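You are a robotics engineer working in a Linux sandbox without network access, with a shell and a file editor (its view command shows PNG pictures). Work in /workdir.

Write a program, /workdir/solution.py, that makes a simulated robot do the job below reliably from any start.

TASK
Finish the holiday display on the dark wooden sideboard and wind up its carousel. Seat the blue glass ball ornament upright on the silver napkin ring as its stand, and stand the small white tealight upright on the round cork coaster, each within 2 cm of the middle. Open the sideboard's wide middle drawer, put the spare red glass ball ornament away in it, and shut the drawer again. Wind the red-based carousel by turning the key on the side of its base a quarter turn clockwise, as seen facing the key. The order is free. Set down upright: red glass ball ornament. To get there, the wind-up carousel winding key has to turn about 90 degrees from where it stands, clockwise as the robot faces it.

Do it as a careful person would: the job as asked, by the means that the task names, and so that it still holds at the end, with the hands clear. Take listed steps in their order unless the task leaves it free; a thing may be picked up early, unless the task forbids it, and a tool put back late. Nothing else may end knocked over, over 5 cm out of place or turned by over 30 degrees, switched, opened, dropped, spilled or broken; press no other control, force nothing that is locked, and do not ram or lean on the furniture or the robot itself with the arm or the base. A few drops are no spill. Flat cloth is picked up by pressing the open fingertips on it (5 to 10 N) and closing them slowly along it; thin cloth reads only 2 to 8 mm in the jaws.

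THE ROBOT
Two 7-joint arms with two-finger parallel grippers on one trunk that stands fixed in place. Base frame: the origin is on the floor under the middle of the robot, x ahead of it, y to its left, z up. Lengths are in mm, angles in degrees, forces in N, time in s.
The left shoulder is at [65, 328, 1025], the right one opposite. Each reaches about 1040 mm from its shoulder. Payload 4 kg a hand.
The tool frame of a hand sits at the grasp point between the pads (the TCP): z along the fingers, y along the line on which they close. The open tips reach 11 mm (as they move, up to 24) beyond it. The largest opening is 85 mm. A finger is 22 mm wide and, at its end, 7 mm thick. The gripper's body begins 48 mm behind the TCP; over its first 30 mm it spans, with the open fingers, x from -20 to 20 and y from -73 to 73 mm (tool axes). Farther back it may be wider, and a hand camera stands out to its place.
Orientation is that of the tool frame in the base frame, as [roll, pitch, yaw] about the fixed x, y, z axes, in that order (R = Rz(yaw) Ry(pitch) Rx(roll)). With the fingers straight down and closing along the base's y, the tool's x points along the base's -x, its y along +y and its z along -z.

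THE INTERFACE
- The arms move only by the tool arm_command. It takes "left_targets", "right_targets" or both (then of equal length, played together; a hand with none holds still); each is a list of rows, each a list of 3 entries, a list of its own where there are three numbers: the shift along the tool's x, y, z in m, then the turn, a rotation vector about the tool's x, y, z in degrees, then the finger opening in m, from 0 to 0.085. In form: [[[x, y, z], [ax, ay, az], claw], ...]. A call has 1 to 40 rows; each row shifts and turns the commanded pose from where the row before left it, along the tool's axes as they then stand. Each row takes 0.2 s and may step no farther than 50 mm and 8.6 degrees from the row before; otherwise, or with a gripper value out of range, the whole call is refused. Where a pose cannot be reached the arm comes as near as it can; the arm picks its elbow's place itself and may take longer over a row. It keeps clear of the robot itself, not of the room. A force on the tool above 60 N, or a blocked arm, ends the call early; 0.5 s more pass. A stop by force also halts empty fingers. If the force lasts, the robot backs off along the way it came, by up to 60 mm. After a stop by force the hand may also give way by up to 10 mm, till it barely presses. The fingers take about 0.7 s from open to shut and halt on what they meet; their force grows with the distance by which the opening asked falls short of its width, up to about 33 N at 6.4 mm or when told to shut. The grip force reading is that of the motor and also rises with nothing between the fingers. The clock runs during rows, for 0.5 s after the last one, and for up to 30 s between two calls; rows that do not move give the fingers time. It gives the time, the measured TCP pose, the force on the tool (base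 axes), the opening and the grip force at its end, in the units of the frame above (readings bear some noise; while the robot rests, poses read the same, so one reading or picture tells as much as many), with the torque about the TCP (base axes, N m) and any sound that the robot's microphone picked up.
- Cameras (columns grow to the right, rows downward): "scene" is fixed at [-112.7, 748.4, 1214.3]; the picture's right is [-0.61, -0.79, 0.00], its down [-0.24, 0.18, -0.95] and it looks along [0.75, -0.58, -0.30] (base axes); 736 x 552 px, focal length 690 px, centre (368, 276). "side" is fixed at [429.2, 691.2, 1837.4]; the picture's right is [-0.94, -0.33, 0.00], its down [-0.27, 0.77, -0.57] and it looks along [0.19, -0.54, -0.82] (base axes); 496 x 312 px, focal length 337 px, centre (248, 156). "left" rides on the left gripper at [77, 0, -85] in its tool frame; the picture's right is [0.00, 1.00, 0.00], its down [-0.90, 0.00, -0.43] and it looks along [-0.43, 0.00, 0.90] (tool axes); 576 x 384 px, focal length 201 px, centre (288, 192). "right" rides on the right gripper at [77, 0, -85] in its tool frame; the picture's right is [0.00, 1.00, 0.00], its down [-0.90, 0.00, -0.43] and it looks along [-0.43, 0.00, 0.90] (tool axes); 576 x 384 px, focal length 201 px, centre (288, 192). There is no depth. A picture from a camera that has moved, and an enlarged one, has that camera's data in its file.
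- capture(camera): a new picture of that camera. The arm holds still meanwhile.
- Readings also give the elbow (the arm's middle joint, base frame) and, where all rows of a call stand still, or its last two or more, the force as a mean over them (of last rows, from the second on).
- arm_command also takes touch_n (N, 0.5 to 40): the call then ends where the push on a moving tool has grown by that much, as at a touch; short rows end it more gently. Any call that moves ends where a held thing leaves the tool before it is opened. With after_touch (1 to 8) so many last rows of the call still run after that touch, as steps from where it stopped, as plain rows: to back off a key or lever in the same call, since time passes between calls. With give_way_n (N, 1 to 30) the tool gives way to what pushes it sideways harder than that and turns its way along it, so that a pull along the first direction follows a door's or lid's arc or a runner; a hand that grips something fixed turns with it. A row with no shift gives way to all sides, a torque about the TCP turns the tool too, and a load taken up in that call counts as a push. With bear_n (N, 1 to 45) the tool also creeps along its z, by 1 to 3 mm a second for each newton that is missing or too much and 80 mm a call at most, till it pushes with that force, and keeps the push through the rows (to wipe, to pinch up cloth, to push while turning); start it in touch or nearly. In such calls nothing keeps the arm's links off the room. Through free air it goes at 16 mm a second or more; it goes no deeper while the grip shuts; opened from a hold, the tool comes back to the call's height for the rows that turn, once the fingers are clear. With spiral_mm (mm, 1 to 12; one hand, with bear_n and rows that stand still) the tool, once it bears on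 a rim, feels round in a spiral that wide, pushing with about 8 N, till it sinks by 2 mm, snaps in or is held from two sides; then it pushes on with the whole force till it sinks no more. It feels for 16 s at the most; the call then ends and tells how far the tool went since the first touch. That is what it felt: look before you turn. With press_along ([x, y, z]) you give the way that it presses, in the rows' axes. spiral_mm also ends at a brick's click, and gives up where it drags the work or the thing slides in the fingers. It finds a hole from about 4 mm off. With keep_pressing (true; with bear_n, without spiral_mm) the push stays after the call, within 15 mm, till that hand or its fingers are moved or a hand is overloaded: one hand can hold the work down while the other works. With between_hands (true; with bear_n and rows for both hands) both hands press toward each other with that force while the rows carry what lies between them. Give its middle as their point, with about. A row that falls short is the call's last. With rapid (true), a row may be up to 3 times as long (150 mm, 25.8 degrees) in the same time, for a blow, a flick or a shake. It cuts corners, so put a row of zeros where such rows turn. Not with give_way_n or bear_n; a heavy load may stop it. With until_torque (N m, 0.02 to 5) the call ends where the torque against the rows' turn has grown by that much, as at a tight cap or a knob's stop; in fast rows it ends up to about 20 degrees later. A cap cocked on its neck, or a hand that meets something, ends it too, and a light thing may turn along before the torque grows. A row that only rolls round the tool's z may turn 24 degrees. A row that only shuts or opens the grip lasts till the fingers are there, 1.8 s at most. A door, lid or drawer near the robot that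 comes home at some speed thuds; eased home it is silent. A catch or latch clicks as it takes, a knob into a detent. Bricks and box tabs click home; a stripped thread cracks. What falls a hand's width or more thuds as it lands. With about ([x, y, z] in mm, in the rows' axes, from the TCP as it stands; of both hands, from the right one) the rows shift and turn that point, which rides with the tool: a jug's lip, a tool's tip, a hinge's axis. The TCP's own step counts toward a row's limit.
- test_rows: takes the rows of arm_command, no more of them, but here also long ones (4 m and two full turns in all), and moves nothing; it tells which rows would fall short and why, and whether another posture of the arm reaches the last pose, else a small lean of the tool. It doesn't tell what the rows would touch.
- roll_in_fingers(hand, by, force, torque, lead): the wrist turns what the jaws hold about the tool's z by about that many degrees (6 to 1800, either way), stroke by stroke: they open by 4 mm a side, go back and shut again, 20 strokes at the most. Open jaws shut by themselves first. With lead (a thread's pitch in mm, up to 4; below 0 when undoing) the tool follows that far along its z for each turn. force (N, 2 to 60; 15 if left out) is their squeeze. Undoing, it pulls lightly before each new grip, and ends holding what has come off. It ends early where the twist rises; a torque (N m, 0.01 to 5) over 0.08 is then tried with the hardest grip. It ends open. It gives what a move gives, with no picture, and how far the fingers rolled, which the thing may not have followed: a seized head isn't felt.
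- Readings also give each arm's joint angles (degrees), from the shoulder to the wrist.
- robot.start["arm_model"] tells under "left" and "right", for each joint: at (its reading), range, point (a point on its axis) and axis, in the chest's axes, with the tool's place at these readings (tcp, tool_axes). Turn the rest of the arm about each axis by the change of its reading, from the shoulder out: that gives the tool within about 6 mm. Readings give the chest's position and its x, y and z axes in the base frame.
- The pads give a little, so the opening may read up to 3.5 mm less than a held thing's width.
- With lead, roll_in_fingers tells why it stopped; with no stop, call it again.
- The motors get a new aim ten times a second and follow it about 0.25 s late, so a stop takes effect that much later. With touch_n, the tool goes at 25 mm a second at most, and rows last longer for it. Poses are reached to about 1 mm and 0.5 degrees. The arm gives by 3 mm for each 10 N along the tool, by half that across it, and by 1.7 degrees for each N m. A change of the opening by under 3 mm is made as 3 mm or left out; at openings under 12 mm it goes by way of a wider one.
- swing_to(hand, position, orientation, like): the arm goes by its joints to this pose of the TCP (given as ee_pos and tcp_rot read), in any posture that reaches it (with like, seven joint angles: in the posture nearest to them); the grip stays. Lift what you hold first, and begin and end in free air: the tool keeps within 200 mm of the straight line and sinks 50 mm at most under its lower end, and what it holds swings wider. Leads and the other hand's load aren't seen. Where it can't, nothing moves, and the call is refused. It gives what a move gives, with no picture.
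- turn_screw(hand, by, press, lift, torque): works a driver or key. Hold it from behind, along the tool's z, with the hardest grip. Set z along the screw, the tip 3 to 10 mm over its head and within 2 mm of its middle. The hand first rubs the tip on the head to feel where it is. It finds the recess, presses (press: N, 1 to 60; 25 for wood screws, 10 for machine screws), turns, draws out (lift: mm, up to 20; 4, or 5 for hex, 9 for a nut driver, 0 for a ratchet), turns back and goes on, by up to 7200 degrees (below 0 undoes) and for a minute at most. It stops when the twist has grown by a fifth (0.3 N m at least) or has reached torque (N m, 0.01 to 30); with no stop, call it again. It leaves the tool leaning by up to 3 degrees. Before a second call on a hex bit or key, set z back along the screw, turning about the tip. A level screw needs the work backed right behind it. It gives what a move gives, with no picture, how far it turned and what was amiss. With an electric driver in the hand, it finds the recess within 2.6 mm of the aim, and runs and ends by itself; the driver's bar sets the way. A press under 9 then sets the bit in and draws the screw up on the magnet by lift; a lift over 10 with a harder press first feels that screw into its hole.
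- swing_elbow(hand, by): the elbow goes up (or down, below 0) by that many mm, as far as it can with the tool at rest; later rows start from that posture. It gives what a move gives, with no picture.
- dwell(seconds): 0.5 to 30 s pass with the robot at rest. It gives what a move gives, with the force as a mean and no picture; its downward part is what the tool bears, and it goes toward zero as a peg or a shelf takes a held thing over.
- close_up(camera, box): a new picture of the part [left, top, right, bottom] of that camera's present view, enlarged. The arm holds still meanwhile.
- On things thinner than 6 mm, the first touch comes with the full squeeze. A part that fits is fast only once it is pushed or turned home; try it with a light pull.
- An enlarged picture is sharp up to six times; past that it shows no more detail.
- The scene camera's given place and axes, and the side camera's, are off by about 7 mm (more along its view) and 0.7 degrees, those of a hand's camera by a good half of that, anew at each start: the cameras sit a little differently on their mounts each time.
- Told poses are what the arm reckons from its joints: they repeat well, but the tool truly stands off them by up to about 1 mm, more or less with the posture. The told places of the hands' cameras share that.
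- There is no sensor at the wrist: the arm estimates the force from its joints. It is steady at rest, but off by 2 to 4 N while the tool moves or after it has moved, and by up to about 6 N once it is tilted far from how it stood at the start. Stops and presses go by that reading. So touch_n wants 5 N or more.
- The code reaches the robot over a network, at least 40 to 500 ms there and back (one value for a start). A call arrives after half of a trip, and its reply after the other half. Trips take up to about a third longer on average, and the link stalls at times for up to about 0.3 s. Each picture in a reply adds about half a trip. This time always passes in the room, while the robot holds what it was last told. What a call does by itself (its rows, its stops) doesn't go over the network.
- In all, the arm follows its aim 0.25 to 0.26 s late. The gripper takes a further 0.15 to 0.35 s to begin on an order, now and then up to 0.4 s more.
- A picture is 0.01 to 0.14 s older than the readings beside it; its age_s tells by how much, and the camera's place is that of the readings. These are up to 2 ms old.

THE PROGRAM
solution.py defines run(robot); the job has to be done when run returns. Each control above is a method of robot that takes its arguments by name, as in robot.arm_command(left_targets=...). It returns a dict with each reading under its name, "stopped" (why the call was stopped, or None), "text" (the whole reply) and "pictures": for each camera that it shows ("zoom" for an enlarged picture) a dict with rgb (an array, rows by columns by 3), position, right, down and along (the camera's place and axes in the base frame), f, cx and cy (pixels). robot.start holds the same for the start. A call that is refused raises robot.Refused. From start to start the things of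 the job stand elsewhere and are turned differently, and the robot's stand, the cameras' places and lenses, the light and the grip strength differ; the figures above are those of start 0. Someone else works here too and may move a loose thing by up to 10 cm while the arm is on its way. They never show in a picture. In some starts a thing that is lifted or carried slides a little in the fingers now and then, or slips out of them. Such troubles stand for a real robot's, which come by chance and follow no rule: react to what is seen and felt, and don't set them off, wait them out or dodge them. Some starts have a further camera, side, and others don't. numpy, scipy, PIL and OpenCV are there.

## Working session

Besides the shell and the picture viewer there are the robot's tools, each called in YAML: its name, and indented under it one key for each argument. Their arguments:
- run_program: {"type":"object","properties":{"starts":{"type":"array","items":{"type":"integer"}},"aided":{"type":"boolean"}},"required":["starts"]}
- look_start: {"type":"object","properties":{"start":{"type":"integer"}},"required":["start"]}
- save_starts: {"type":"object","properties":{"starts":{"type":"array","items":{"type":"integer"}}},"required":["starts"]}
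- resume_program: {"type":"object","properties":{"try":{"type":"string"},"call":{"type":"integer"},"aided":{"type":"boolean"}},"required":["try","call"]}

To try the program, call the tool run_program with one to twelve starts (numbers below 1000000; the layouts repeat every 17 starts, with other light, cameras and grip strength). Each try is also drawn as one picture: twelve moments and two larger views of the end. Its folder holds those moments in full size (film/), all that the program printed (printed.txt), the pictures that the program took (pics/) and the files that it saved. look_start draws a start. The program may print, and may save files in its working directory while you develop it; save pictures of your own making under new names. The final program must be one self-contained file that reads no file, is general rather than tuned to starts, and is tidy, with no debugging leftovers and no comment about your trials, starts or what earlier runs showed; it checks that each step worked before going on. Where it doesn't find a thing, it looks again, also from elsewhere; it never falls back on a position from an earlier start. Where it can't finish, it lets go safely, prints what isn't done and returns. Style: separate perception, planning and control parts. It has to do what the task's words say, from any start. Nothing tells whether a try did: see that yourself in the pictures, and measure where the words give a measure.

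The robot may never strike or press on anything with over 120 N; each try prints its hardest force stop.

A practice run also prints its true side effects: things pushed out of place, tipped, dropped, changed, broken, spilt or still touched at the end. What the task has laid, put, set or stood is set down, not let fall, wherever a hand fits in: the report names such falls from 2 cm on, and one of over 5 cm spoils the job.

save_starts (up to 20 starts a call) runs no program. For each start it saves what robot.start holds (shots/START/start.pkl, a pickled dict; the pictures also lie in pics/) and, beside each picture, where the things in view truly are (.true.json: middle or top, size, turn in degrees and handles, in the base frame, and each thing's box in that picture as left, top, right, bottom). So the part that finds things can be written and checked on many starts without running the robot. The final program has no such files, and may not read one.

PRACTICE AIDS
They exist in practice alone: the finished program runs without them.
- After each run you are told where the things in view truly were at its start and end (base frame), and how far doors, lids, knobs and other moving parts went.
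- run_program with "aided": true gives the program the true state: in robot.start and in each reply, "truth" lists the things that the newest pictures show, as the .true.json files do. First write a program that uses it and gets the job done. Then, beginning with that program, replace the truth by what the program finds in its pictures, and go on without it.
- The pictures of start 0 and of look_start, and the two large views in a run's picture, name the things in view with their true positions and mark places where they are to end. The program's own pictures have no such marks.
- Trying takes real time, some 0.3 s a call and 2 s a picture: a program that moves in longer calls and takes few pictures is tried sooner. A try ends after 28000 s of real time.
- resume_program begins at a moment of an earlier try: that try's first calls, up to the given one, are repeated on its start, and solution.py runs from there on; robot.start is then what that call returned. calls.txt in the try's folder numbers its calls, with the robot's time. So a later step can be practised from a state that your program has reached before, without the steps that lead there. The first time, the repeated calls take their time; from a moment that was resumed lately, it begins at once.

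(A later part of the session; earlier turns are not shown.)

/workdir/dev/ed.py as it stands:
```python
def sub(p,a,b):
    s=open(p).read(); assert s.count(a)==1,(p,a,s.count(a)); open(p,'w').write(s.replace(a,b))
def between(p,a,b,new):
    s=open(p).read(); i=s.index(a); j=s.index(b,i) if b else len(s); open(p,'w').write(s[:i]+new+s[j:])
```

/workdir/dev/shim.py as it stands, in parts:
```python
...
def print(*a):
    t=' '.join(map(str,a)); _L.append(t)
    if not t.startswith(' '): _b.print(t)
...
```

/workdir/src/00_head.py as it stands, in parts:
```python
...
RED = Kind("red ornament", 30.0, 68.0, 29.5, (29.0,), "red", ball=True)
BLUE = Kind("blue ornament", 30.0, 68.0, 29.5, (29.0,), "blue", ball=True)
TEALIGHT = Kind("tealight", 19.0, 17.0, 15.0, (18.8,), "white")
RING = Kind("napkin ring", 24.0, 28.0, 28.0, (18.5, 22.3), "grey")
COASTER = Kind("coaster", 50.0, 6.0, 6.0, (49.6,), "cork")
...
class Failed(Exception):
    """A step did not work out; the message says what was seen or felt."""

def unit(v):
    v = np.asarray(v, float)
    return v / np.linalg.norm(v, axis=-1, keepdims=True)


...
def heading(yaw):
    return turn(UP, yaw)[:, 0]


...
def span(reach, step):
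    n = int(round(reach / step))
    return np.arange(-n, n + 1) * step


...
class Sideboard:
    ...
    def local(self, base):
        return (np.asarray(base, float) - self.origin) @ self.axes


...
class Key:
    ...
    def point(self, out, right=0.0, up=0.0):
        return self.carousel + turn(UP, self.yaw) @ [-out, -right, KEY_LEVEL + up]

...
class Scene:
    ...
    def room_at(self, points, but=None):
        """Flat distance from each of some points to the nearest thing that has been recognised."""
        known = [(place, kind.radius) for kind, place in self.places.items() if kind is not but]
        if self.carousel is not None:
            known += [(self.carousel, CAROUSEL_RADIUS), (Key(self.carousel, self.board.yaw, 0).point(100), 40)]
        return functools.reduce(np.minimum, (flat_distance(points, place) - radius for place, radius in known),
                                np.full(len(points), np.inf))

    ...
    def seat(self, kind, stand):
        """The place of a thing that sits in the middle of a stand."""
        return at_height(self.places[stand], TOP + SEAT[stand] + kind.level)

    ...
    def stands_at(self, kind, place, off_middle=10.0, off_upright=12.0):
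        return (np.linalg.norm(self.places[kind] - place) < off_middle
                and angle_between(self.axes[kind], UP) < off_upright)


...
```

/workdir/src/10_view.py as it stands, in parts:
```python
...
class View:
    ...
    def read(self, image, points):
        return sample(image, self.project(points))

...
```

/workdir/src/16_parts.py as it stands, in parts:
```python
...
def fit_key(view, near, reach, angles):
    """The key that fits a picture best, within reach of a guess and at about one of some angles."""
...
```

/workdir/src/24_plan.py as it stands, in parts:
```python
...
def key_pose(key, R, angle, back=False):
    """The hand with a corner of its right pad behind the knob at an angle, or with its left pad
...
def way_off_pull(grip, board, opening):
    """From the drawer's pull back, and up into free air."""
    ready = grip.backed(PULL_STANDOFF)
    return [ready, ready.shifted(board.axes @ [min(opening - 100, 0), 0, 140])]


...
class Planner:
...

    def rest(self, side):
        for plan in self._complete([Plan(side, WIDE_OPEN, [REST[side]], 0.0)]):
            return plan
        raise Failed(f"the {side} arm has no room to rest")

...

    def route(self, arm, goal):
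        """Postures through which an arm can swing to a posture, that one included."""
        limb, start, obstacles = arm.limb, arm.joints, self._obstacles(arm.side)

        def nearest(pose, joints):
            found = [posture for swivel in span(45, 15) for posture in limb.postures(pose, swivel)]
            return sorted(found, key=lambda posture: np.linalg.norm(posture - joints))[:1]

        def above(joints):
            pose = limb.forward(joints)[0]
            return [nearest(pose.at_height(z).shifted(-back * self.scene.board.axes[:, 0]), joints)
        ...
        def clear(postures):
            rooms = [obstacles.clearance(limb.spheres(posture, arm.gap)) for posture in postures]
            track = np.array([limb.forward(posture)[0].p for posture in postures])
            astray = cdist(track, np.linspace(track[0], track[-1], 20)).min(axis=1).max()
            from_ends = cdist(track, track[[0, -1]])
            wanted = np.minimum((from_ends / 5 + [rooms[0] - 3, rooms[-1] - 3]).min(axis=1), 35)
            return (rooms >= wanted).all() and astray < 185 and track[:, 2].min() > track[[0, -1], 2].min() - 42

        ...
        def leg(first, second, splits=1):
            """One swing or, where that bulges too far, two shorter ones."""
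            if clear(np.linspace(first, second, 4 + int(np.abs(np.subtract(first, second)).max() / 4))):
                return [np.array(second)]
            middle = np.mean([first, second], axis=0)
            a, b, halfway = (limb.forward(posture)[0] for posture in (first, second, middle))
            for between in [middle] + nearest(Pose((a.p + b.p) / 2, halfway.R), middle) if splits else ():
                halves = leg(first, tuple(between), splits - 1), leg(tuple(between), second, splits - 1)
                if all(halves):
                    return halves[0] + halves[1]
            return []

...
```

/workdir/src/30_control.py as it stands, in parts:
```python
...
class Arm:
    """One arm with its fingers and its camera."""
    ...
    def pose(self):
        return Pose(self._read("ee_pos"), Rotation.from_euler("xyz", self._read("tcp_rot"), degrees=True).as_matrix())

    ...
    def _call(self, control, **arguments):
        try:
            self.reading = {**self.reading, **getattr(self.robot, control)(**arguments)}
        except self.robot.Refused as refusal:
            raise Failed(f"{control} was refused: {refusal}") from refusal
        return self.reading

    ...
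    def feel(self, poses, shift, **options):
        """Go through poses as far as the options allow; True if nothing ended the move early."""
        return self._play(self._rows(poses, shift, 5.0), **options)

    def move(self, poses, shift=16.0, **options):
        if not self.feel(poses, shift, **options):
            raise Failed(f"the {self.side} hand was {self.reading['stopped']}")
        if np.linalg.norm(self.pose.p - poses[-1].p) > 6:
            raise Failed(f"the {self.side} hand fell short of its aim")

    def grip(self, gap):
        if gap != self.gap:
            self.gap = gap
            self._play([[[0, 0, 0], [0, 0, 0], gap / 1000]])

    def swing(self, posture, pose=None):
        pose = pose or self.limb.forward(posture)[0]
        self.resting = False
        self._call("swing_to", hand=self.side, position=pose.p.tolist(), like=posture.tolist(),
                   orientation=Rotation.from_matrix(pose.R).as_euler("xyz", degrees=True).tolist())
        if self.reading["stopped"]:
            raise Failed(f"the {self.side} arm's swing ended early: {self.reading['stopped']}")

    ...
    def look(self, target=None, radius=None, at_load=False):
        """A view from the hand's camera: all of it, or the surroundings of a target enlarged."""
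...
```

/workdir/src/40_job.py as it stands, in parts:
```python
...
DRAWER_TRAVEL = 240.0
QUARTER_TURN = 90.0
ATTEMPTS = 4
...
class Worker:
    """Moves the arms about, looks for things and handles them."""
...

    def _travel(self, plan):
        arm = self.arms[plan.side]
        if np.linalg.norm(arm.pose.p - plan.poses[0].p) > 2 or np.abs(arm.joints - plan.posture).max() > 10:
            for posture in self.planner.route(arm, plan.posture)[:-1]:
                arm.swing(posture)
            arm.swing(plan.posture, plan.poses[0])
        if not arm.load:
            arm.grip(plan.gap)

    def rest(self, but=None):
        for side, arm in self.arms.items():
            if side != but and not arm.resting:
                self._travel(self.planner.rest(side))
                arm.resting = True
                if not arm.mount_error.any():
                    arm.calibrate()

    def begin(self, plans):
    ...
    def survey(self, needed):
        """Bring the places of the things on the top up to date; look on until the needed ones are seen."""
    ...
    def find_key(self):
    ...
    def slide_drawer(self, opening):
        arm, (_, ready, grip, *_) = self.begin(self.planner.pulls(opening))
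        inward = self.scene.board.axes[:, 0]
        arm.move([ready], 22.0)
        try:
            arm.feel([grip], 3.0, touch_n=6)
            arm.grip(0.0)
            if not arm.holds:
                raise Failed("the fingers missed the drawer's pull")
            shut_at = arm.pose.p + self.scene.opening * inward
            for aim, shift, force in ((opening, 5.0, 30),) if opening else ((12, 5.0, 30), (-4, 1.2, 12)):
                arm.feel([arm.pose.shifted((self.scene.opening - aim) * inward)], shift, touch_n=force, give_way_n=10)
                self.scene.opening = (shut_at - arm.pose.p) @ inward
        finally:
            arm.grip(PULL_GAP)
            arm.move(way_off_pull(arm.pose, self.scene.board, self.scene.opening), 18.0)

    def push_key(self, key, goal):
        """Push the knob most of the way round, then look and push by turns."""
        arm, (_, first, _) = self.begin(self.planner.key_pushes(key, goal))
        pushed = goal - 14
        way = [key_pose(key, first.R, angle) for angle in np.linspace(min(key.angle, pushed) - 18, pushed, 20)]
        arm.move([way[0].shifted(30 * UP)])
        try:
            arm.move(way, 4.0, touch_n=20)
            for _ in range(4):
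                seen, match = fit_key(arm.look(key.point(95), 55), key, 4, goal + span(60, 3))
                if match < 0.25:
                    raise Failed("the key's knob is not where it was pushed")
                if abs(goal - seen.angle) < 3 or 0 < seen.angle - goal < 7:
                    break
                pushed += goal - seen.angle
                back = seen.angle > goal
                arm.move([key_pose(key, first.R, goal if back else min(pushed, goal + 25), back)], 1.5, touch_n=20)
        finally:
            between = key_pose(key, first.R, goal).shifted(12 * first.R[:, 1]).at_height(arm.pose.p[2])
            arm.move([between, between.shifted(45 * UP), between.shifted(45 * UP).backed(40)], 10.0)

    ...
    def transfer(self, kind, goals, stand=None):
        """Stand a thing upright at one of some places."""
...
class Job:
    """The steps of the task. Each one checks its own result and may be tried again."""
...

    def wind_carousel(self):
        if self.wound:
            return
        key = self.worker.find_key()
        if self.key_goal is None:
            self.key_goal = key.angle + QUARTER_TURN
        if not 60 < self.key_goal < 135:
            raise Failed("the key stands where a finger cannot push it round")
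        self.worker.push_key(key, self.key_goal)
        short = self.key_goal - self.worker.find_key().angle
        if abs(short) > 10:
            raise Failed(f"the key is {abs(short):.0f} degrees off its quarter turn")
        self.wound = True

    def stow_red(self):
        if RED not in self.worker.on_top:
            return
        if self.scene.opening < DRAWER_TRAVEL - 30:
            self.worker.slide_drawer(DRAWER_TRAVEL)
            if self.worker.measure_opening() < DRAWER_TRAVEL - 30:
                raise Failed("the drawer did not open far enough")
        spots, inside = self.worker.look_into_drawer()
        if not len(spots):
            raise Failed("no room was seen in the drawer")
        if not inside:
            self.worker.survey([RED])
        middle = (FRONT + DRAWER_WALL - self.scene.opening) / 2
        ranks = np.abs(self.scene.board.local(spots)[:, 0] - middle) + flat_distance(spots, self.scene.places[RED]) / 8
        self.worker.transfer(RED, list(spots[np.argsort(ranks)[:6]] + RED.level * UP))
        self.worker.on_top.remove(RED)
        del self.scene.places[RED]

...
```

```bash
cd /workdir && python3 - <<'P'
exec(open('dev/ed.py').read())
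p='src/40_job.py'
between(p,'    def _travel(self, plan):','    def rest(self','''    def _travel(self, plan):
        """Swing an arm to the start of a plan; where the robot refuses a swing, go another way."""
        arm, refused = self.arms[plan.side], []
        while np.linalg.norm(arm.pose.p - plan.poses[0].p) > 2 or np.abs(arm.joints - plan.posture).max() > 10:
            route = self.planner.route(arm, plan.posture, refused)
            try:
                for posture in route:
                    arm.swing(posture, plan.poses[0] if posture is route[-1] else None)
                break
            except Refused:
                refused.append(np.r_[arm.joints, posture])
                if len(refused) == ATTEMPTS:
                    raise
        if not arm.load:
            arm.grip(plan.gap)

''')
sub('src/00_head.py','''def unit(v):''','''class Refused(Failed):
    """The robot would not take a call."""


def unit(v):''')
sub('src/30_control.py','raise Failed(f"{control} was refused','raise Refused(f"{control} was refused')
sub('src/24_plan.py','''    def route(self, arm, goal):
        """Postures through which an arm can swing to a posture, that one included."""
''','''    def route(self, arm, goal, refused=()):
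        """Postures through which an arm can swing to a posture, that one included, without some refused swings."""
''')
sub('src/24_plan.py','''            if clear(np.linspace(first, second, 4 + int(np.abs(np.subtract(first, second)).max() / 4))):
''','''            if (all(np.abs(np.r_[first, second] - swing).max() > 8 for swing in refused)
                    and clear(np.linspace(first, second, 4 + int(np.abs(np.subtract(first, second)).max() / 4)))):
''')
sub(p,'''            arm.move(way_off_pull(arm.pose, self.scene.board, self.scene.opening), 18.0)''','''            arm.feel(way_off_pull(arm.pose, self.scene.board, self.scene.opening), 18.0)''')
between(p,'''            for _ in range(4):
                seen, match = fit_key''','''        finally:
            between =''','''            for expected in (pushed, goal, goal, goal):
                seen, match = fit_key(arm.look(key.point(95), 55), key, 4, goal + span(60, 3))
                short = goal - (seen.angle if match > 0.45 else expected)
                if -10 < short < 2:
                    break
                pushed += short + 2
                aim = min(pushed, goal + 25) if short > 0 else goal
                arm.move([key_pose(key, first.R, aim, back=short < 0)], 1.5, touch_n=20)
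''')
between(p,'    def wind_carousel(self):','    def stow_red','''    def wind_carousel(self):
        if self.wound:
            return
        key = self.worker.find_key()
        if self.key_goal is None:
            if not 60 < key.angle + QUARTER_TURN < 135:
                raise Failed("the key stands where a finger cannot push it round")
            self.key_goal = key.angle + QUARTER_TURN
        if abs(self.key_goal - key.angle) > KEY_LEEWAY:
            self.worker.push_key(key, self.key_goal)
            key = self.worker.find_key()
        if abs(self.key_goal - key.angle) > KEY_LEEWAY:
            raise Failed(f"the key is {abs(self.key_goal - key.angle):.0f} degrees off its quarter turn")
        self.wound = True

''')
sub(p,'QUARTER_TURN = 90.0','QUARTER_TURN, KEY_LEEWAY = 90.0, 10.0')
P
cat > dev/x_fault.py <<'P'

_r2=_run
def _run(robot):
    rng=np.random.default_rng(int(abs(robot.start['pictures']['scene']['position'][0]*100)))
    drops={k:rng.integers(0,2) if k is not RED else 0 for k in(RED,BLUE,TEALIGHT)}
    fake={RING:True,COASTER:True}
    carry=Worker.carry; play=Arm._play; state={}
    def _carry(self,arm,end):
        k=arm.load; state['drop']=drops[k]==0; drops[k]-=1
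        return carry(self,arm,end)
    def _play(self,rows,**o):
        if state.pop('drop',False):
            n=int(rng.uniform(.15,.85)*len(rows)); print(f'INJECT drop {self.load.name} row {n}/{len(rows)}')
            rows=[r if i<n else [r[0],r[1],(2*self.load.radius+5)/1000] for i,r in enumerate(rows)]
            rows+=[[[0,0,0],[0,0,0],rows[-1][2]]]*3+[[[0,0,0],[0,0,0],self.gap/1000]]*3
        return play(self,rows,**o)
    Worker.carry=_carry; Arm._play=_play
    def stand_on(self,kind,stand):
        self.worker.survey([kind,stand]); S=self.scene
        if fake[stand] and drops[kind]<0:
            fake[stand]=False; true=S.places[stand]
            c=np.array([true+rng.uniform(50,100)*heading(rng.uniform(0,360)) for _ in range(60)])
            ok=(S.room_at(c,but=stand)>stand.radius+15)&(np.abs(S.board.local(c)[:,0]-130)<80)
            S.places[stand]=c[ok][0]; print('INJECT fake',stand.name,c[ok][0]-true)
        if not S.stands_at(kind,S.seat(kind,stand)): self.worker.transfer(kind,[S.seat(kind,stand)],stand)
    Job.stand_on=stand_on
    Job.wind_carousel=lambda self:None
    _r2(robot)
P
dev/build.sh dev/shim.py dev/x_fault.py
```

```text
1697 lines
```

run_program:
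  starts: [301,302,303,305,308,310,311,315]
  aided: true

```text
start 301: the program ran to its end; ended at 1087 s after 662 calls; force stops 0; side effects: bauble tipped; spare ornament broken; bauble was dropped, not set down; red glass ornament was let fall 10 cm into its place; picture: runs/014_start301/film.png
truly, at the start (base frame, mm): lowboy middle drawer middle [852.0, 275.0, 749.0], slid to 0.0 (shut 0.0, open 320.0); blue glass ornament middle [856.0, -35.0, 892.0], turned -159.0 degrees; sterling napkin ring middle [759.0, -56.0, 874.0], turned 61.0 degrees; tealight middle [837.0, 115.0, 868.0], turned 100.0 degrees; coaster middle [738.0, 90.0, 863.0], turned 180.0 degrees; red glass ornament middle [851.0, 235.0, 892.0], turned -45.0 degrees; wind-up carousel winding key middle [718.0, -233.0, 892.0], turned to 0.1 degrees (shut 0.0, open 360.0)
truly, at the end (base frame, mm): lowboy middle drawer middle [852.0, 275.0, 749.0], slid to 0.0 (shut 0.0, open 320.0); blue glass ornament middle [-593027.0, 1775.0, -60000.0], turned -60.0 degrees; sterling napkin ring middle [757.0, -45.0, 874.0], turned 65.0 degrees; tealight middle [737.0, 89.0, 874.0], turned 172.0 degrees; coaster middle [738.0, 90.0, 863.0], turned 180.0 degrees; red glass ornament middle [862.0, 146.0, 755.0], turned 114.0 degrees; wind-up carousel winding key middle [718.0, -233.0, 892.0], turned to 0.1 degrees (shut 0.0, open 360.0)
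truly, parts that move: lowboy middle drawer slides from 0 (shut) to 320 (open) mm: 0 at the start, 0 to 276.4 on the way, 0 at the end; wind-up carousel winding key turns from 0 (shut) to 360 (open) degrees: 0.1 at the start, 0.1 to 0.1 on the way, 0.1 at the end; wind-up carousel platform turns from 0 (shut) to 360 (open) degrees: -0 at the start, -0 to -0 on the way, -0 at the end; lowboy upper right drawer slides from 0 (shut) to 320 (open) mm: 0 at the start, 0 to 0 on the way, 0 at the end; lowboy lower right drawer slides from 0 (shut) to 320 (open) mm: 0 at the start, 0 to 0 on the way, 0 at the end; dining room window sash slides from 0 (shut) to 400 (open) mm: 0 at the start, 0 to 0 on the way, 0 at the end; lowboy upper left drawer slides from 0 (shut) to 320 (open) mm: 0 at the start, 0 to 0 on the way, 0 at the end
uch as was asked; the commanded pose now lies on the row's line, as far along as the tool got.
While trying to put the red ornament into the drawer: the left hand was stopped in row 6 (left hand): the force on the tool changed by as much as was asked; the commanded pose now lies on the row's line, as far along as the tool got.
While trying to shut the drawer: the left hand was stopped in row 7 (left hand): the arm was blocked (hand on something outside); the commanded pose is now the measured one.
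While trying to shut the drawer: the drawer stands 11 mm open.
INJECT drop tealight row 8/14
While trying to stand the tealight on the coaster: the tealight has left the fingers.
INJECT fake coaster [ 1.5 83.   0. ]
INJECT drop blue ornament row 5/8
While trying to seat the blue ornament on the ring: the blue ornament does not stand upright where it should.
INJECT fake napkin ring [ 20.7 -69.5   0. ]
While trying to seat the blue ornament on the ring: the blue ornament is not seen where it was set down.
While trying to seat the blue ornament on the ring: not found: blue ornament.
While trying to seat the blue ornament on the ring: not found: blue ornament.
While trying to put the red ornament into the drawer: the left hand was stopped in row 5 (left hand): the force on the tool changed by as much as was asked; the commanded pose now lies on the row's line, as far along as the tool got.
While trying to put the red ornament into the drawer: the left hand was stopped in row 4 (left hand): the force on the tool changed by as much as was asked; the commanded pose now lies on the row's line, as far along as the tool got.
While trying to put the red ornament into the drawer: the left hand was stopped in row 6 (left hand): the force on the tool changed by as much as was asked; the commanded pose now lies on the row's line, as far along as the tool got.
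While trying to put the red ornament into the drawer: the left hand was stopped in row 5 (left hand): the force on the tool changed by as much as was asked; the commanded pose now lies on the row's line, as far along as the tool got.
While trying to seat the blue ornament on the ring: not found: blue ornament.
While trying to seat the blue ornament on the ring: not found: blue ornament.
While trying to seat the blue ornament on the ring: not found: blue ornament.
While trying to seat the blue ornament on the ring: not found: blue ornament.
Not done: put the red ornament into the drawer; seat the blue ornament on the ring.

start 302: the program ran to its end; ended at 705 s after 401 calls; force stops 0; side effects: bauble tipped; bauble was dropped, not set down; red glass ornament was let fall 15 cm into its place; picture: runs/014_start302/film.png
truly, at the start (base frame, mm): lowboy middle drawer middle [802.0, 325.0, 749.0], slid to 0.0 (shut 0.0, open 320.0); blue glass ornament middle [853.0, 246.0, 892.0], turned 115.0 degrees; sterling napkin ring middle [859.0, 40.0, 874.0], turned -171.0 degrees; tealight middle [694.0, 237.0, 868.0], turned 51.0 degrees; coaster middle [730.0, 128.0, 863.0], turned -20.0 degrees; red glass ornament middle [808.0, 345.0, 892.0], turned 20.0 degrees; wind-up carousel winding key middle [668.0, -183.0, 892.0], turned to 0.1 degrees (shut 0.0, open 360.0); wind-up carousel platform middle [770.0, -170.0, 997.0], turned to -0.0 degrees (shut 0.0, open 360.0)
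truly, at the end (base frame, mm): lowboy middle drawer middle [802.0, 325.0, 749.0], slid to 0.0 (shut 0.0, open 320.0); blue glass ornament middle [860.0, 39.0, 915.0], turned -169.0 degrees; sterling napkin ring middle [860.0, 39.0, 874.0], turned -171.0 degrees; tealight middle [729.0, 128.0, 874.0], turned 13.0 degrees; coaster middle [730.0, 128.0, 863.0], turned -20.0 degrees; red glass ornament middle [823.0, 499.0, 750.0], turned -17.0 degrees; wind-up carousel winding key middle [668.0, -183.0, 892.0], turned to 0.1 degrees (shut 0.0, open 360.0)
truly, parts that move: lowboy middle drawer slides from 0 (shut) to 320 (open) mm: 0 at the start, 0 to 237.2 on the way, 0 at the end; wind-up carousel winding key turns from 0 (shut) to 360 (open) degrees: 0.1 at the start, 0.1 to 0.1 on the way, 0.1 at the end; wind-up carousel platform turns from 0 (shut) to 360 (open) degrees: -0 at the start, -0 to -0 on the way, -0 at the end; lowboy upper left drawer slides from 0 (shut) to 320 (open) mm: 0 at the start, 0 to 0 on the way, 0 at the end; lowboy lower left drawer slides from 0 (shut) to 320 (open) mm: 0 at the start, 0 to 0 on the way, 0 at the end; lowboy upper right drawer slides from 0 (shut) to 320 (open) mm: 0 at the start, 0 to 0 on the way, 0 at the end; lowboy lower right drawer slides from 0 (shut) to 320 (open) mm: 0 at the start, 0 to 0 on the way, 0 at the end; dining room window sash slides from 0 (shut) to 400 (open) mm: 0 at the start, 0 to 0 on the way, 0 at the end
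INJECT drop red ornament row 16/32
While trying to put the red ornament into the drawer: the red ornament has left the fingers.
While trying to put the red ornament into the drawer: the left hand was stopped in row 3 (left hand): the force on the tool changed by as much as was asked; the commanded pose now lies on the row's line, as far along as the tool got.
While trying to put the red ornament into the drawer: the left hand was stopped in row 8 (left hand): the force on the tool changed by as much as was asked; the commanded pose now lies on the row's line, as far along as the tool got.
While trying to put the red ornament into the drawer: the left hand was stopped in row 7 (left hand): the force on the tool changed by as much as was asked; the commanded pose now lies on the row's line, as far along as the tool got.
INJECT drop tealight row 1/5
While trying to stand the tealight on the coaster: the tealight has left the fingers.
INJECT fake coaster [57.1 10.4  0. ]
INJECT drop blue ornament row 3/15
While trying to seat the blue ornament on the ring: the blue ornament has left the fingers.
INJECT fake napkin ring [-74.8 -57.5   0. ]
While trying to put the red ornament into the drawer: the left hand was stopped in row 25 (left hand): the force on the tool changed by as much as was asked; the commanded pose now lies on the row's line, as far along as the tool got.
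While trying to put the red ornament into the drawer: the left hand was stopped in row 25 (left hand): the force on the tool changed by as much as was asked; the commanded pose now lies on the row's line, as far along as the tool got.
While trying to put the red ornament into the drawer: the left hand was stopped in row 3 (left hand): the force on the tool changed by as much as was asked; the commanded pose now lies on the row's line, as far along as the tool got.
While trying to put the red ornament into the drawer: the left hand was stopped in row 7 (left hand): the force on the tool changed by as much as was asked; the commanded pose now lies on the row's line, as far along as the tool got.
Not done: put the red ornament into the drawer.

start 303: the program ran to its end; ended at 897 s after 413 calls; force stops 0; side effects: none; picture: runs/014_start303/film.png
truly, at the start (base frame, mm): lowboy middle drawer middle [802.0, 325.0, 749.0], slid to 0.0 (shut 0.0, open 320.0); blue glass ornament middle [838.0, 110.0, 892.0], turned 64.0 degrees; sterling napkin ring middle [847.0, 19.0, 874.0], turned 100.0 degrees; tealight middle [682.0, 211.0, 868.0], turned -42.0 degrees; coaster middle [720.0, 87.0, 863.0], turned 67.0 degrees; red glass ornament middle [790.0, 329.0, 892.0], turned -2.0 degrees; wind-up carousel winding key middle [668.0, -183.0, 892.0], turned to 0.1 degrees (shut 0.0, open 360.0); wind-up carousel platform middle [770.0, -170.0, 997.0], turned to -0.0 degrees (shut 0.0, open 360.0); wind-up carousel middle [770.0, -170.0, 887.0], turned -90.0 degrees
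truly, at the end (base frame, mm): lowboy middle drawer middle [802.0, 325.0, 749.0], slid to 0.0 (shut 0.0, open 320.0); blue glass ornament middle [846.0, 19.0, 915.0], turned 55.0 degrees; sterling napkin ring middle [846.0, 19.0, 874.0], turned 100.0 degrees; tealight middle [719.0, 87.0, 874.0], turned -122.0 degrees; coaster middle [720.0, 87.0, 863.0], turned 67.0 degrees; red glass ornament middle [738.0, 397.0, 755.0], turned 169.0 degrees; wind-up carousel winding key middle [668.0, -183.0, 892.0], turned to 0.1 degrees (shut 0.0, open 360.0)
truly, parts that move: lowboy middle drawer slides from 0 (shut) to 320 (open) mm: 0 at the start, 0 to 247.2 on the way, 0 at the end; wind-up carousel winding key turns from 0 (shut) to 360 (open) degrees: 0.1 at the start, 0.1 to 0.1 on the way, 0.1 at the end; wind-up carousel platform turns from 0 (shut) to 360 (open) degrees: -0 at the start, -0 to -0 on the way, -0 at the end; lowboy upper left drawer slides from 0 (shut) to 320 (open) mm: 0 at the start, 0 to 0 on the way, 0 at the end; lowboy upper right drawer slides from 0 (shut) to 320 (open) mm: 0 at the start, 0 to 0 on the way, 0 at the end; lowboy lower right drawer slides from 0 (shut) to 320 (open) mm: 0 at the start, 0 to 0 on the way, 0 at the end
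INJECT drop red ornament row 25/37
While trying to put the red ornament into the drawer: the red ornament has left the fingers.
While trying to put the red ornament into the drawer: no hand can get there.
While trying to put the red ornament into the drawer: no hand can get there.
While trying to put the red ornament into the drawer: no hand can get there.
INJECT drop tealight row 3/6
While trying to stand the tealight on the coaster: the tealight has left the fingers.
INJECT fake coaster [ -1.  -93.8   0. ]
INJECT drop blue ornament row 2/7
While trying to seat the blue ornament on the ring: the blue ornament has left the fingers.
INJECT fake napkin ring [-54.8 -51.6   0. ]
While trying to put the red ornament into the drawer: the left hand was stopped in row 7 (left hand): the force on the tool changed by as much as was asked; the commanded pose now lies on the row's line, as far along as the tool got.
While trying to put the red ornament into the drawer: the left hand was stopped in row 7 (left hand): the force on the tool changed by as much as was asked; the commanded pose now lies on the row's line, as far along as the tool got.
While trying to put the red ornament into the drawer: the left hand was stopped in row 7 (left hand): the force on the tool changed by as much as was asked; the commanded pose now lies on the row's line, as far along as the tool got.
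While trying to put the red ornament into the drawer: the left hand was stopped in row 7 (left hand): the force on the tool changed by as much as was asked; the commanded pose now lies on the row's line, as far along as the tool got.
Not done: put the red ornament into the drawer.

start 305: the program ran to its end; ended at 466 s after 329 calls; force stops 0; side effects: bauble tipped; bauble was dropped, not set down; red glass ornament was let fall 12 cm into its place; picture: runs/014_start305/film.png
truly, at the start (base frame, mm): lowboy middle drawer middle [852.0, 275.0, 749.0], slid to 0.0 (shut 0.0, open 320.0); blue glass ornament middle [858.0, 7.0, 892.0], turned 128.0 degrees; sterling napkin ring middle [734.0, -29.0, 874.0], turned -119.0 degrees; tealight middle [763.0, 289.0, 868.0], turned 160.0 degrees; coaster middle [748.0, 145.0, 863.0], turned 80.0 degrees; red glass ornament middle [896.0, 178.0, 892.0], turned 45.0 degrees; wind-up carousel winding key middle [718.0, -233.0, 892.0], turned to 0.1 degrees (shut 0.0, open 360.0); wind-up carousel platform middle [820.0, -220.0, 997.0], turned to -0.0 degrees (shut 0.0, open 360.0); wind-up carousel middle [820.0, -220.0, 887.0], turned -90.0 degrees
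truly, at the end (base frame, mm): lowboy middle drawer middle [636.0, 275.0, 749.0], slid to 215.5 (shut 0.0, open 320.0); blue glass ornament middle [734.0, -28.0, 915.0], turned 111.0 degrees; sterling napkin ring middle [734.0, -28.0, 874.0], turned -119.0 degrees; tealight middle [747.0, 144.0, 874.0], turned 162.0 degrees; coaster middle [748.0, 145.0, 863.0], turned 80.0 degrees; red glass ornament middle [676.0, 156.0, 753.0], turned -77.0 degrees; lowboy middle drawer compartment top [703.0, 275.0, 723.0], turned -90.0 degrees; wind-up carousel winding key middle [718.0, -233.0, 892.0], turned to 0.1 degrees (shut 0.0, open 360.0)
truly, parts that move: lowboy middle drawer slides from 0 (shut) to 320 (open) mm: 0 at the start, 0 to 239.6 on the way, 215.5 at the end; wind-up carousel winding key turns from 0 (shut) to 360 (open) degrees: 0.1 at the start, 0.1 to 0.1 on the way, 0.1 at the end; wind-up carousel platform turns from 0 (shut) to 360 (open) degrees: -0 at the start, -0 to -0 on the way, -0 at the end; lowboy upper right drawer slides from 0 (shut) to 320 (open) mm: 0 at the start, 0 to 0 on the way, 0 at the end; lowboy lower right drawer slides from 0 (shut) to 320 (open) mm: 0 at the start, 0 to 0 on the way, 0 at the end
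INJECT drop red ornament row 26/35
While trying to put the red ornament into the drawer: the red ornament has left the fingers.
While trying to put the red ornament into the drawer: no hand can get there.
While trying to put the red ornament into the drawer: no hand can get there.
While trying to put the red ornament into the drawer: no hand can get there.
While trying to shut the drawer: the fingers missed the drawer's pull.
While trying to shut the drawer: the fingers missed the drawer's pull.
While trying to shut the drawer: the fingers missed the drawer's pull.
While trying to shut the drawer: the fingers missed the drawer's pull.
INJECT drop tealight row 5/13
While trying to stand the tealight on the coaster: the tealight has left the fingers.
INJECT fake coaster [ -0.1 -62.2   0. ]
INJECT drop blue ornament row 3/15
While trying to seat the blue ornament on the ring: the blue ornament has left the fingers.
INJECT fake napkin ring [ 61.5 -25.6   0. ]
While trying to seat the blue ornament on the ring: the blue ornament is not seen where it was set down.
While trying to put the red ornament into the drawer: no hand can get there.
While trying to put the red ornament into the drawer: no hand can get there.
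While trying to put the red ornament into the drawer: no hand can get there.
While trying to put the red ornament into the drawer: no hand can get there.
While trying to shut the drawer: the fingers missed the drawer's pull.
While trying to shut the drawer: the fingers missed the drawer's pull.
While trying to shut the drawer: the fingers missed the drawer's pull.
While trying to shut the drawer: the fingers missed the drawer's pull.
Not done: put the red ornament into the drawer; shut the drawer.

start 308: the program ran to its end; ended at 717 s after 395 calls; force stops 0; side effects: bauble tipped; bauble was dropped, not set down; red glass ornament was let fall 12 cm into its place; picture: runs/014_start308/film.png
truly, at the start (base frame, mm): lowboy middle drawer middle [902.0, 275.0, 749.0], slid to 0.0 (shut 0.0, open 320.0); blue glass ornament middle [965.0, -18.0, 892.0], turned -168.0 degrees; sterling napkin ring middle [820.0, -87.0, 874.0], turned 180.0 degrees; tealight middle [878.0, 255.0, 868.0], turned -21.0 degrees; coaster middle [804.0, 52.0, 863.0], turned 139.0 degrees; red glass ornament middle [945.0, 113.0, 892.0], turned -65.0 degrees; wind-up carousel winding key middle [768.0, -233.0, 892.0], turned to 0.1 degrees (shut 0.0, open 360.0)
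truly, at the end (base frame, mm): lowboy middle drawer middle [902.0, 275.0, 749.0], slid to 0.0 (shut 0.0, open 320.0); blue glass ornament middle [822.0, -89.0, 915.0], turned 159.0 degrees; sterling napkin ring middle [822.0, -89.0, 874.0], turned 180.0 degrees; tealight middle [804.0, 51.0, 874.0], turned -30.0 degrees; coaster middle [804.0, 51.0, 863.0], turned 139.0 degrees; red glass ornament middle [901.0, 118.0, 753.0], turned -39.0 degrees; wind-up carousel winding key middle [768.0, -233.0, 892.0], turned to 0.1 degrees (shut 0.0, open 360.0)
truly, parts that move: lowboy middle drawer slides from 0 (shut) to 320 (open) mm: 0 at the start, 0 to 241.1 on the way, 0 at the end; wind-up carousel winding key turns from 0 (shut) to 360 (open) degrees: 0.1 at the start, 0.1 to 0.1 on the way, 0.1 at the end; wind-up carousel platform turns from 0 (shut) to 360 (open) degrees: -0 at the start, -0 to -0 on the way, -0 at the end; lowboy upper right drawer slides from 0 (shut) to 320 (open) mm: 0 at the start, 0 to 0 on the way, 0 at the end; lowboy lower right drawer slides from 0 (shut) to 320 (open) mm: 0 at the start, 0 to 0 on the way, 0 at the end
INJECT drop red ornament row 10/34
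While trying to put the red ornament into the drawer: the red ornament is not seen where it was set down.
While trying to put the red ornament into the drawer: the left hand was stopped in row 5 (left hand): the force on the tool changed by as much as was asked; the commanded pose now lies on the row's line, as far along as the tool got.
While trying to put the red ornament into the drawer: the left hand was stopped in row 5 (left hand): the force on the tool changed by as much as was asked; the commanded pose now lies on the row's line, as far along as the tool got.
While trying to put the red ornament into the drawer: the left hand was stopped in row 5 (left hand): the force on the tool changed by as much as was asked; the commanded pose now lies on the row's line, as far along as the tool got.
While trying to stand the tealight on the coaster: the tealight is no longer where it was seen.
INJECT drop tealight row 8/10
While trying to stand the tealight on the coaster: the tealight has left the fingers.
INJECT fake coaster [63.7 72.4  0. ]
INJECT drop blue ornament row 7/16
While trying to seat the blue ornament on the ring: the blue ornament has left the fingers.
INJECT fake napkin ring [-0.9 50.5  0. ]
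While trying to put the red ornament into the drawer: the left hand was stopped in row 4 (left hand): the force on the tool changed by as much as was asked; the commanded pose now lies on the row's line, as far along as the tool got.
While trying to put the red ornament into the drawer: the left hand was stopped in row 5 (left hand): the force on the tool changed by as much as was asked; the commanded pose now lies on the row's line, as far along as the tool got.
While trying to put the red ornament into the drawer: the left hand was stopped in row 5 (left hand): the force on the tool changed by as much as was asked; the commanded pose now lies on the row's line, as far along as the tool got.
While trying to put the red ornament into the drawer: the left hand was stopped in row 5 (left hand): the force on the tool changed by as much as was asked; the commanded pose now lies on the row's line, as far along as the tool got.
Not done: put the red ornament into the drawer.

start 310: the program ran to its end; ended at 942 s after 657 calls; force stops 0; side effects: bauble tipped; bauble was dropped, not set down; picture: runs/014_start310/film.png
truly, at the start (base frame, mm): lowboy middle drawer middle [802.0, 275.0, 749.0], slid to 0.0 (shut 0.0, open 320.0); blue glass ornament middle [779.0, -72.0, 892.0], turned 167.0 degrees; sterling napkin ring middle [690.0, -81.0, 874.0], turned 178.0 degrees; tealight middle [782.0, 176.0, 868.0], turned 158.0 degrees; coaster middle [720.0, 52.0, 863.0], turned 180.0 degrees; red glass ornament middle [869.0, 34.0, 892.0], turned -66.0 degrees; wind-up carousel winding key middle [668.0, -233.0, 892.0], turned to 0.1 degrees (shut 0.0, open 360.0); wind-up carousel platform middle [770.0, -220.0, 997.0], turned to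 -0.0 degrees (shut 0.0, open 360.0); wind-up carousel middle [770.0, -220.0, 887.0], turned -90.0 degrees
truly, at the end (base frame, mm): lowboy middle drawer middle [802.0, 275.0, 749.0], slid to 0.0 (shut 0.0, open 320.0); blue glass ornament middle [690.0, -81.0, 915.0], turned -106.0 degrees; sterling napkin ring middle [690.0, -81.0, 874.0], turned 178.0 degrees; tealight middle [719.0, 52.0, 874.0], turned 147.0 degrees; coaster middle [720.0, 52.0, 863.0], turned 180.0 degrees; red glass ornament middle [893.0, 352.0, 755.0], turned 168.0 degrees; wind-up carousel winding key middle [668.0, -233.0, 892.0], turned to 0.1 degrees (shut 0.0, open 360.0)
truly, parts that move: lowboy middle drawer slides from 0 (shut) to 320 (open) mm: 0 at the start, 0 to 241.9 on the way, 0 at the end; wind-up carousel winding key turns from 0 (shut) to 360 (open) degrees: 0.1 at the start, 0.1 to 0.1 on the way, 0.1 at the end; wind-up carousel platform turns from 0 (shut) to 360 (open) degrees: -0 at the start, -0 to -0 on the way, -0 at the end; lowboy upper right drawer slides from 0 (shut) to 320 (open) mm: 0 at the start, 0 to 0 on the way, 0 at the end; lowboy lower right drawer slides from 0 (shut) to 320 (open) mm: 0 at the start, 0 to 0 on the way, 0 at the end; dining room window sash slides from 0 (shut) to 400 (open) mm: 0 at the start, 0 to 0 on the way, 0 at the end
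INJECT drop red ornament row 17/36
While trying to put the red ornament into the drawer: the red ornament has left the fingers.
While trying to put the red ornament into the drawer: not found: red ornament.
While trying to put the red ornament into the drawer: not found: red ornament.
While trying to put the red ornament into the drawer: not found: red ornament.
INJECT drop tealight row 2/6
While trying to stand the tealight on the coaster: the tealight has left the fingers.
INJECT fake coaster [41.2 70.9  0. ]
INJECT drop blue ornament row 8/13
While trying to seat the blue ornament on the ring: the blue ornament has left the fingers.
INJECT fake napkin ring [45.9 33.   0. ]
While trying to put the red ornament into the drawer: not found: red ornament.
While trying to put the red ornament into the drawer: not found: red ornament.
While trying to put the red ornament into the drawer: not found: red ornament.
While trying to put the red ornament into the drawer: not found: red ornament.
Not done: put the red ornament into the drawer.

start 311: the program ran to its end; ended at 951 s after 800 calls; force stops 0; side effects: bauble tipped; spare ornament broken; spare ornament was dropped, not set down; bauble was dropped, not set down; picture: runs/014_start311/film.png
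truly, at the start (base frame, mm): lowboy middle drawer middle [852.0, 275.0, 749.0], slid to 0.0 (shut 0.0, open 320.0); blue glass ornament middle [919.0, 55.0, 892.0], turned 33.0 degrees; sterling napkin ring middle [762.0, -9.0, 874.0], turned 103.0 degrees; tealight middle [751.0, 420.0, 868.0], turned -107.0 degrees; coaster middle [771.0, 104.0, 863.0], turned -45.0 degrees; red glass ornament middle [856.0, 329.0, 892.0], turned 88.0 degrees; wind-up carousel winding key middle [718.0, -233.0, 892.0], turned to 0.1 degrees (shut 0.0, open 360.0)
truly, at the end (base frame, mm): lowboy middle drawer middle [852.0, 275.0, 749.0], slid to 0.0 (shut 0.0, open 320.0); blue glass ornament middle [-593011.0, 1801.0, -59971.0], turned 33.0 degrees; sterling napkin ring middle [762.0, -10.0, 874.0], turned 103.0 degrees; tealight middle [770.0, 103.0, 874.0], turned -105.0 degrees; coaster middle [771.0, 104.0, 863.0], turned -45.0 degrees; red glass ornament middle [918.0, 453.0, 750.0], turned 32.0 degrees; wind-up carousel winding key middle [718.0, -233.0, 892.0], turned to 0.1 degrees (shut 0.0, open 360.0)
truly, parts that move: lowboy middle drawer slides from 0 (shut) to 320 (open) mm: 0 at the start, 0 to 320 on the way, 0 at the end; wind-up carousel winding key turns from 0 (shut) to 360 (open) degrees: 0.1 at the start, 0.1 to 0.1 on the way, 0.1 at the end; lowboy upper right drawer slides from 0 (shut) to 320 (open) mm: 0 at the start, 0 to 0 on the way, 0 at the end; wind-up carousel platform turns from 0 (shut) to 360 (open) degrees: -0 at the start, -0 to -0 on the way, -0 at the end; lowboy upper left drawer slides from 0 (shut) to 320 (open) mm: 0 at the start, 0 to 0 on the way, 0 at the end; lowboy lower left drawer slides from 0 (shut) to 320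 (open) mm: 0 at the start, 0 to 0 on the way, 0 at the end; lowboy lower right drawer slides from 0 (shut) to 320 (open) mm: 0 at the start, 0 to 0 on the way, 0 at the end
INJECT drop red ornament row 17/38
While trying to put the red ornament into the drawer: the red ornament has left the fingers.
While trying to put the red ornament into the drawer: not found: red ornament.
While trying to put the red ornament into the drawer: not found: red ornament.
While trying to put the red ornament into the drawer: not found: red ornament.
While trying to shut the drawer: the left hand was stopped in row 7 (left hand): the arm was blocked (hand on something outside); the commanded pose is now the measured one.
While trying to shut the drawer: the left hand was stopped in row 7 (left hand): the arm was blocked (hand on something outside); the commanded pose is now the measured one.
INJECT drop tealight row 4/5
While trying to stand the tealight on the coaster: the tealight has left the fingers.
INJECT fake coaster [79.8 49.6  0. ]
INJECT drop blue ornament row 4/8
While trying to seat the blue ornament on the ring: the blue ornament has left the fingers.
While trying to seat the blue ornament on the ring: not found: blue ornament.
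While trying to seat the blue ornament on the ring: not found: blue ornament.
While trying to seat the blue ornament on the ring: not found: blue ornament.
While trying to put the red ornament into the drawer: not found: red ornament.
While trying to put the red ornament into the drawer: not found: red ornament.
While trying to put the red ornament into the drawer: not found: red ornament.
While trying to put the red ornament into the drawer: not found: red ornament.
While trying to shut the drawer: the left hand was stopped in row 7 (left hand): the arm was blocked (hand on something outside); the commanded pose is now the measured one.
While trying to shut the drawer: the left hand was stopped in row 7 (left hand): the arm was blocked (hand on something outside); the commanded pose is now the measured one.
While trying to shut the drawer: the fingers missed the drawer's pull.
While trying to seat the blue ornament on the ring: not found: blue ornament.
While trying to seat the blue ornament on the ring: not found: blue ornament.
While trying to seat the blue ornament on the ring: not found: blue ornament.
While trying to seat the blue ornament on the ring: not found: blue ornament.
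Not done: put the red ornament into the drawer; seat the blue ornament on the ring.

start 315: the program ran to its end; ended at 693 s after 417 calls; force stops 0; side effects: bauble tipped; bauble was dropped, not set down; red glass ornament was let fall 10 cm into its place; picture: runs/014_start315/film.png
truly, at the start (base frame, mm): lowboy middle drawer middle [867.0, -337.0, 749.0], slid to 0.0 (shut 0.0, open 320.0); blue glass ornament middle [692.0, -515.0, 892.0], turned -174.0 degrees; sterling napkin ring middle [607.0, -474.0, 874.0], turned -69.0 degrees; tealight middle [870.0, -255.0, 868.0], turned -160.0 degrees; coaster middle [651.0, -382.0, 863.0], turned 135.0 degrees; red glass ornament middle [822.0, -313.0, 892.0], turned 153.0 degrees; wind-up carousel winding key middle [414.0, -602.0, 892.0], turned to 0.1 degrees (shut 0.0, open 360.0); wind-up carousel platform middle [495.0, -665.0, 997.0], turned to -0.0 degrees (shut 0.0, open 360.0); wind-up carousel middle [495.0, -665.0, 887.0], turned -135.0 degrees
truly, at the end (base frame, mm): lowboy middle drawer middle [867.0, -337.0, 749.0], slid to 0.0 (shut 0.0, open 320.0); blue glass ornament middle [607.0, -474.0, 915.0], turned 141.0 degrees; sterling napkin ring middle [607.0, -474.0, 874.0], turned -69.0 degrees; tealight middle [650.0, -382.0, 874.0], turned 147.0 degrees; coaster middle [651.0, -382.0, 863.0], turned 135.0 degrees; red glass ornament middle [888.0, -208.0, 750.0], turned -36.0 degrees; wind-up carousel winding key middle [414.0, -602.0, 892.0], turned to 0.1 degrees (shut 0.0, open 360.0); wind-up carousel platform middle [495.0, -665.0, 997.0], turned to -0.0 degrees (shut 0.0, open 360.0)
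truly, parts that move: lowboy middle drawer slides from 0 (shut) to 320 (open) mm: 0 at the start, 0 to 243.1 on the way, 0 at the end; wind-up carousel winding key turns from 0 (shut) to 360 (open) degrees: 0.1 at the start, 0.1 to 0.1 on the way, 0.1 at the end; wind-up carousel platform turns from 0 (shut) to 360 (open) degrees: -0 at the start, -0 to -0 on the way, -0 at the end; lowboy upper left drawer slides from 0 (shut) to 320 (open) mm: 0 at the start, 0 to 0 on the way, 0 at the end; lowboy upper right drawer slides from 0 (shut) to 320 (open) mm: 0 at the start, 0 to 0 on the way, 0 at the end; lowboy lower right drawer slides from 0 (shut) to 320 (open) mm: 0 at the start, 0 to 0 on the way, 0 at the end
INJECT drop red ornament row 24/32
While trying to put the red ornament into the drawer: the right hand fell short of its aim.
While trying to put the red ornament into the drawer: the right hand was stopped in row 4 (right hand): the force on the tool changed by as much as was asked; the commanded pose now lies on the row's line, as far along as the tool got.
While trying to put the red ornament into the drawer: the right hand was stopped in row 3 (right hand): the force on the tool changed by as much as was asked; the commanded pose now lies on the row's line, as far along as the tool got.
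While trying to put the red ornament into the drawer: the right hand was stopped in row 4 (right hand): the force on the tool changed by as much as was asked; the commanded pose now lies on the row's line, as far along as the tool got.
INJECT drop tealight row 1/6
While trying to stand the tealight on the coaster: the tealight has left the fingers.
INJECT fake coaster [ 80.4 -31.7   0. ]
INJECT drop blue ornament row 1/8
While trying to seat the blue ornament on the ring: the blue ornament has left the fingers.
INJECT fake napkin ring [ 35.6 -82.7   0. ]
While trying to put the red ornament into the drawer: the right hand was stopped in row 4 (right hand): the force on the tool changed by as much as was asked; the commanded pose now lies on the row's line, as far along as the tool got.
While trying to put the red ornament into the drawer: the right hand was stopped in row 4 (right hand): the force on the tool changed by as much as was asked; the commanded pose now lies on the row's line, as far along as the tool got.
While trying to put the red ornament into the drawer: the right hand was stopped in row 4 (right hand): the force on the tool changed by as much as was asked; the commanded pose now lies on the row's line, as far along as the tool got.
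While trying to put the red ornament into the drawer: the right hand was stopped in row 4 (right hand): the force on the tool changed by as much as was asked; the commanded pose now lies on the row's line, as far along as the tool got.
Not done: put the red ornament into the drawer.
```

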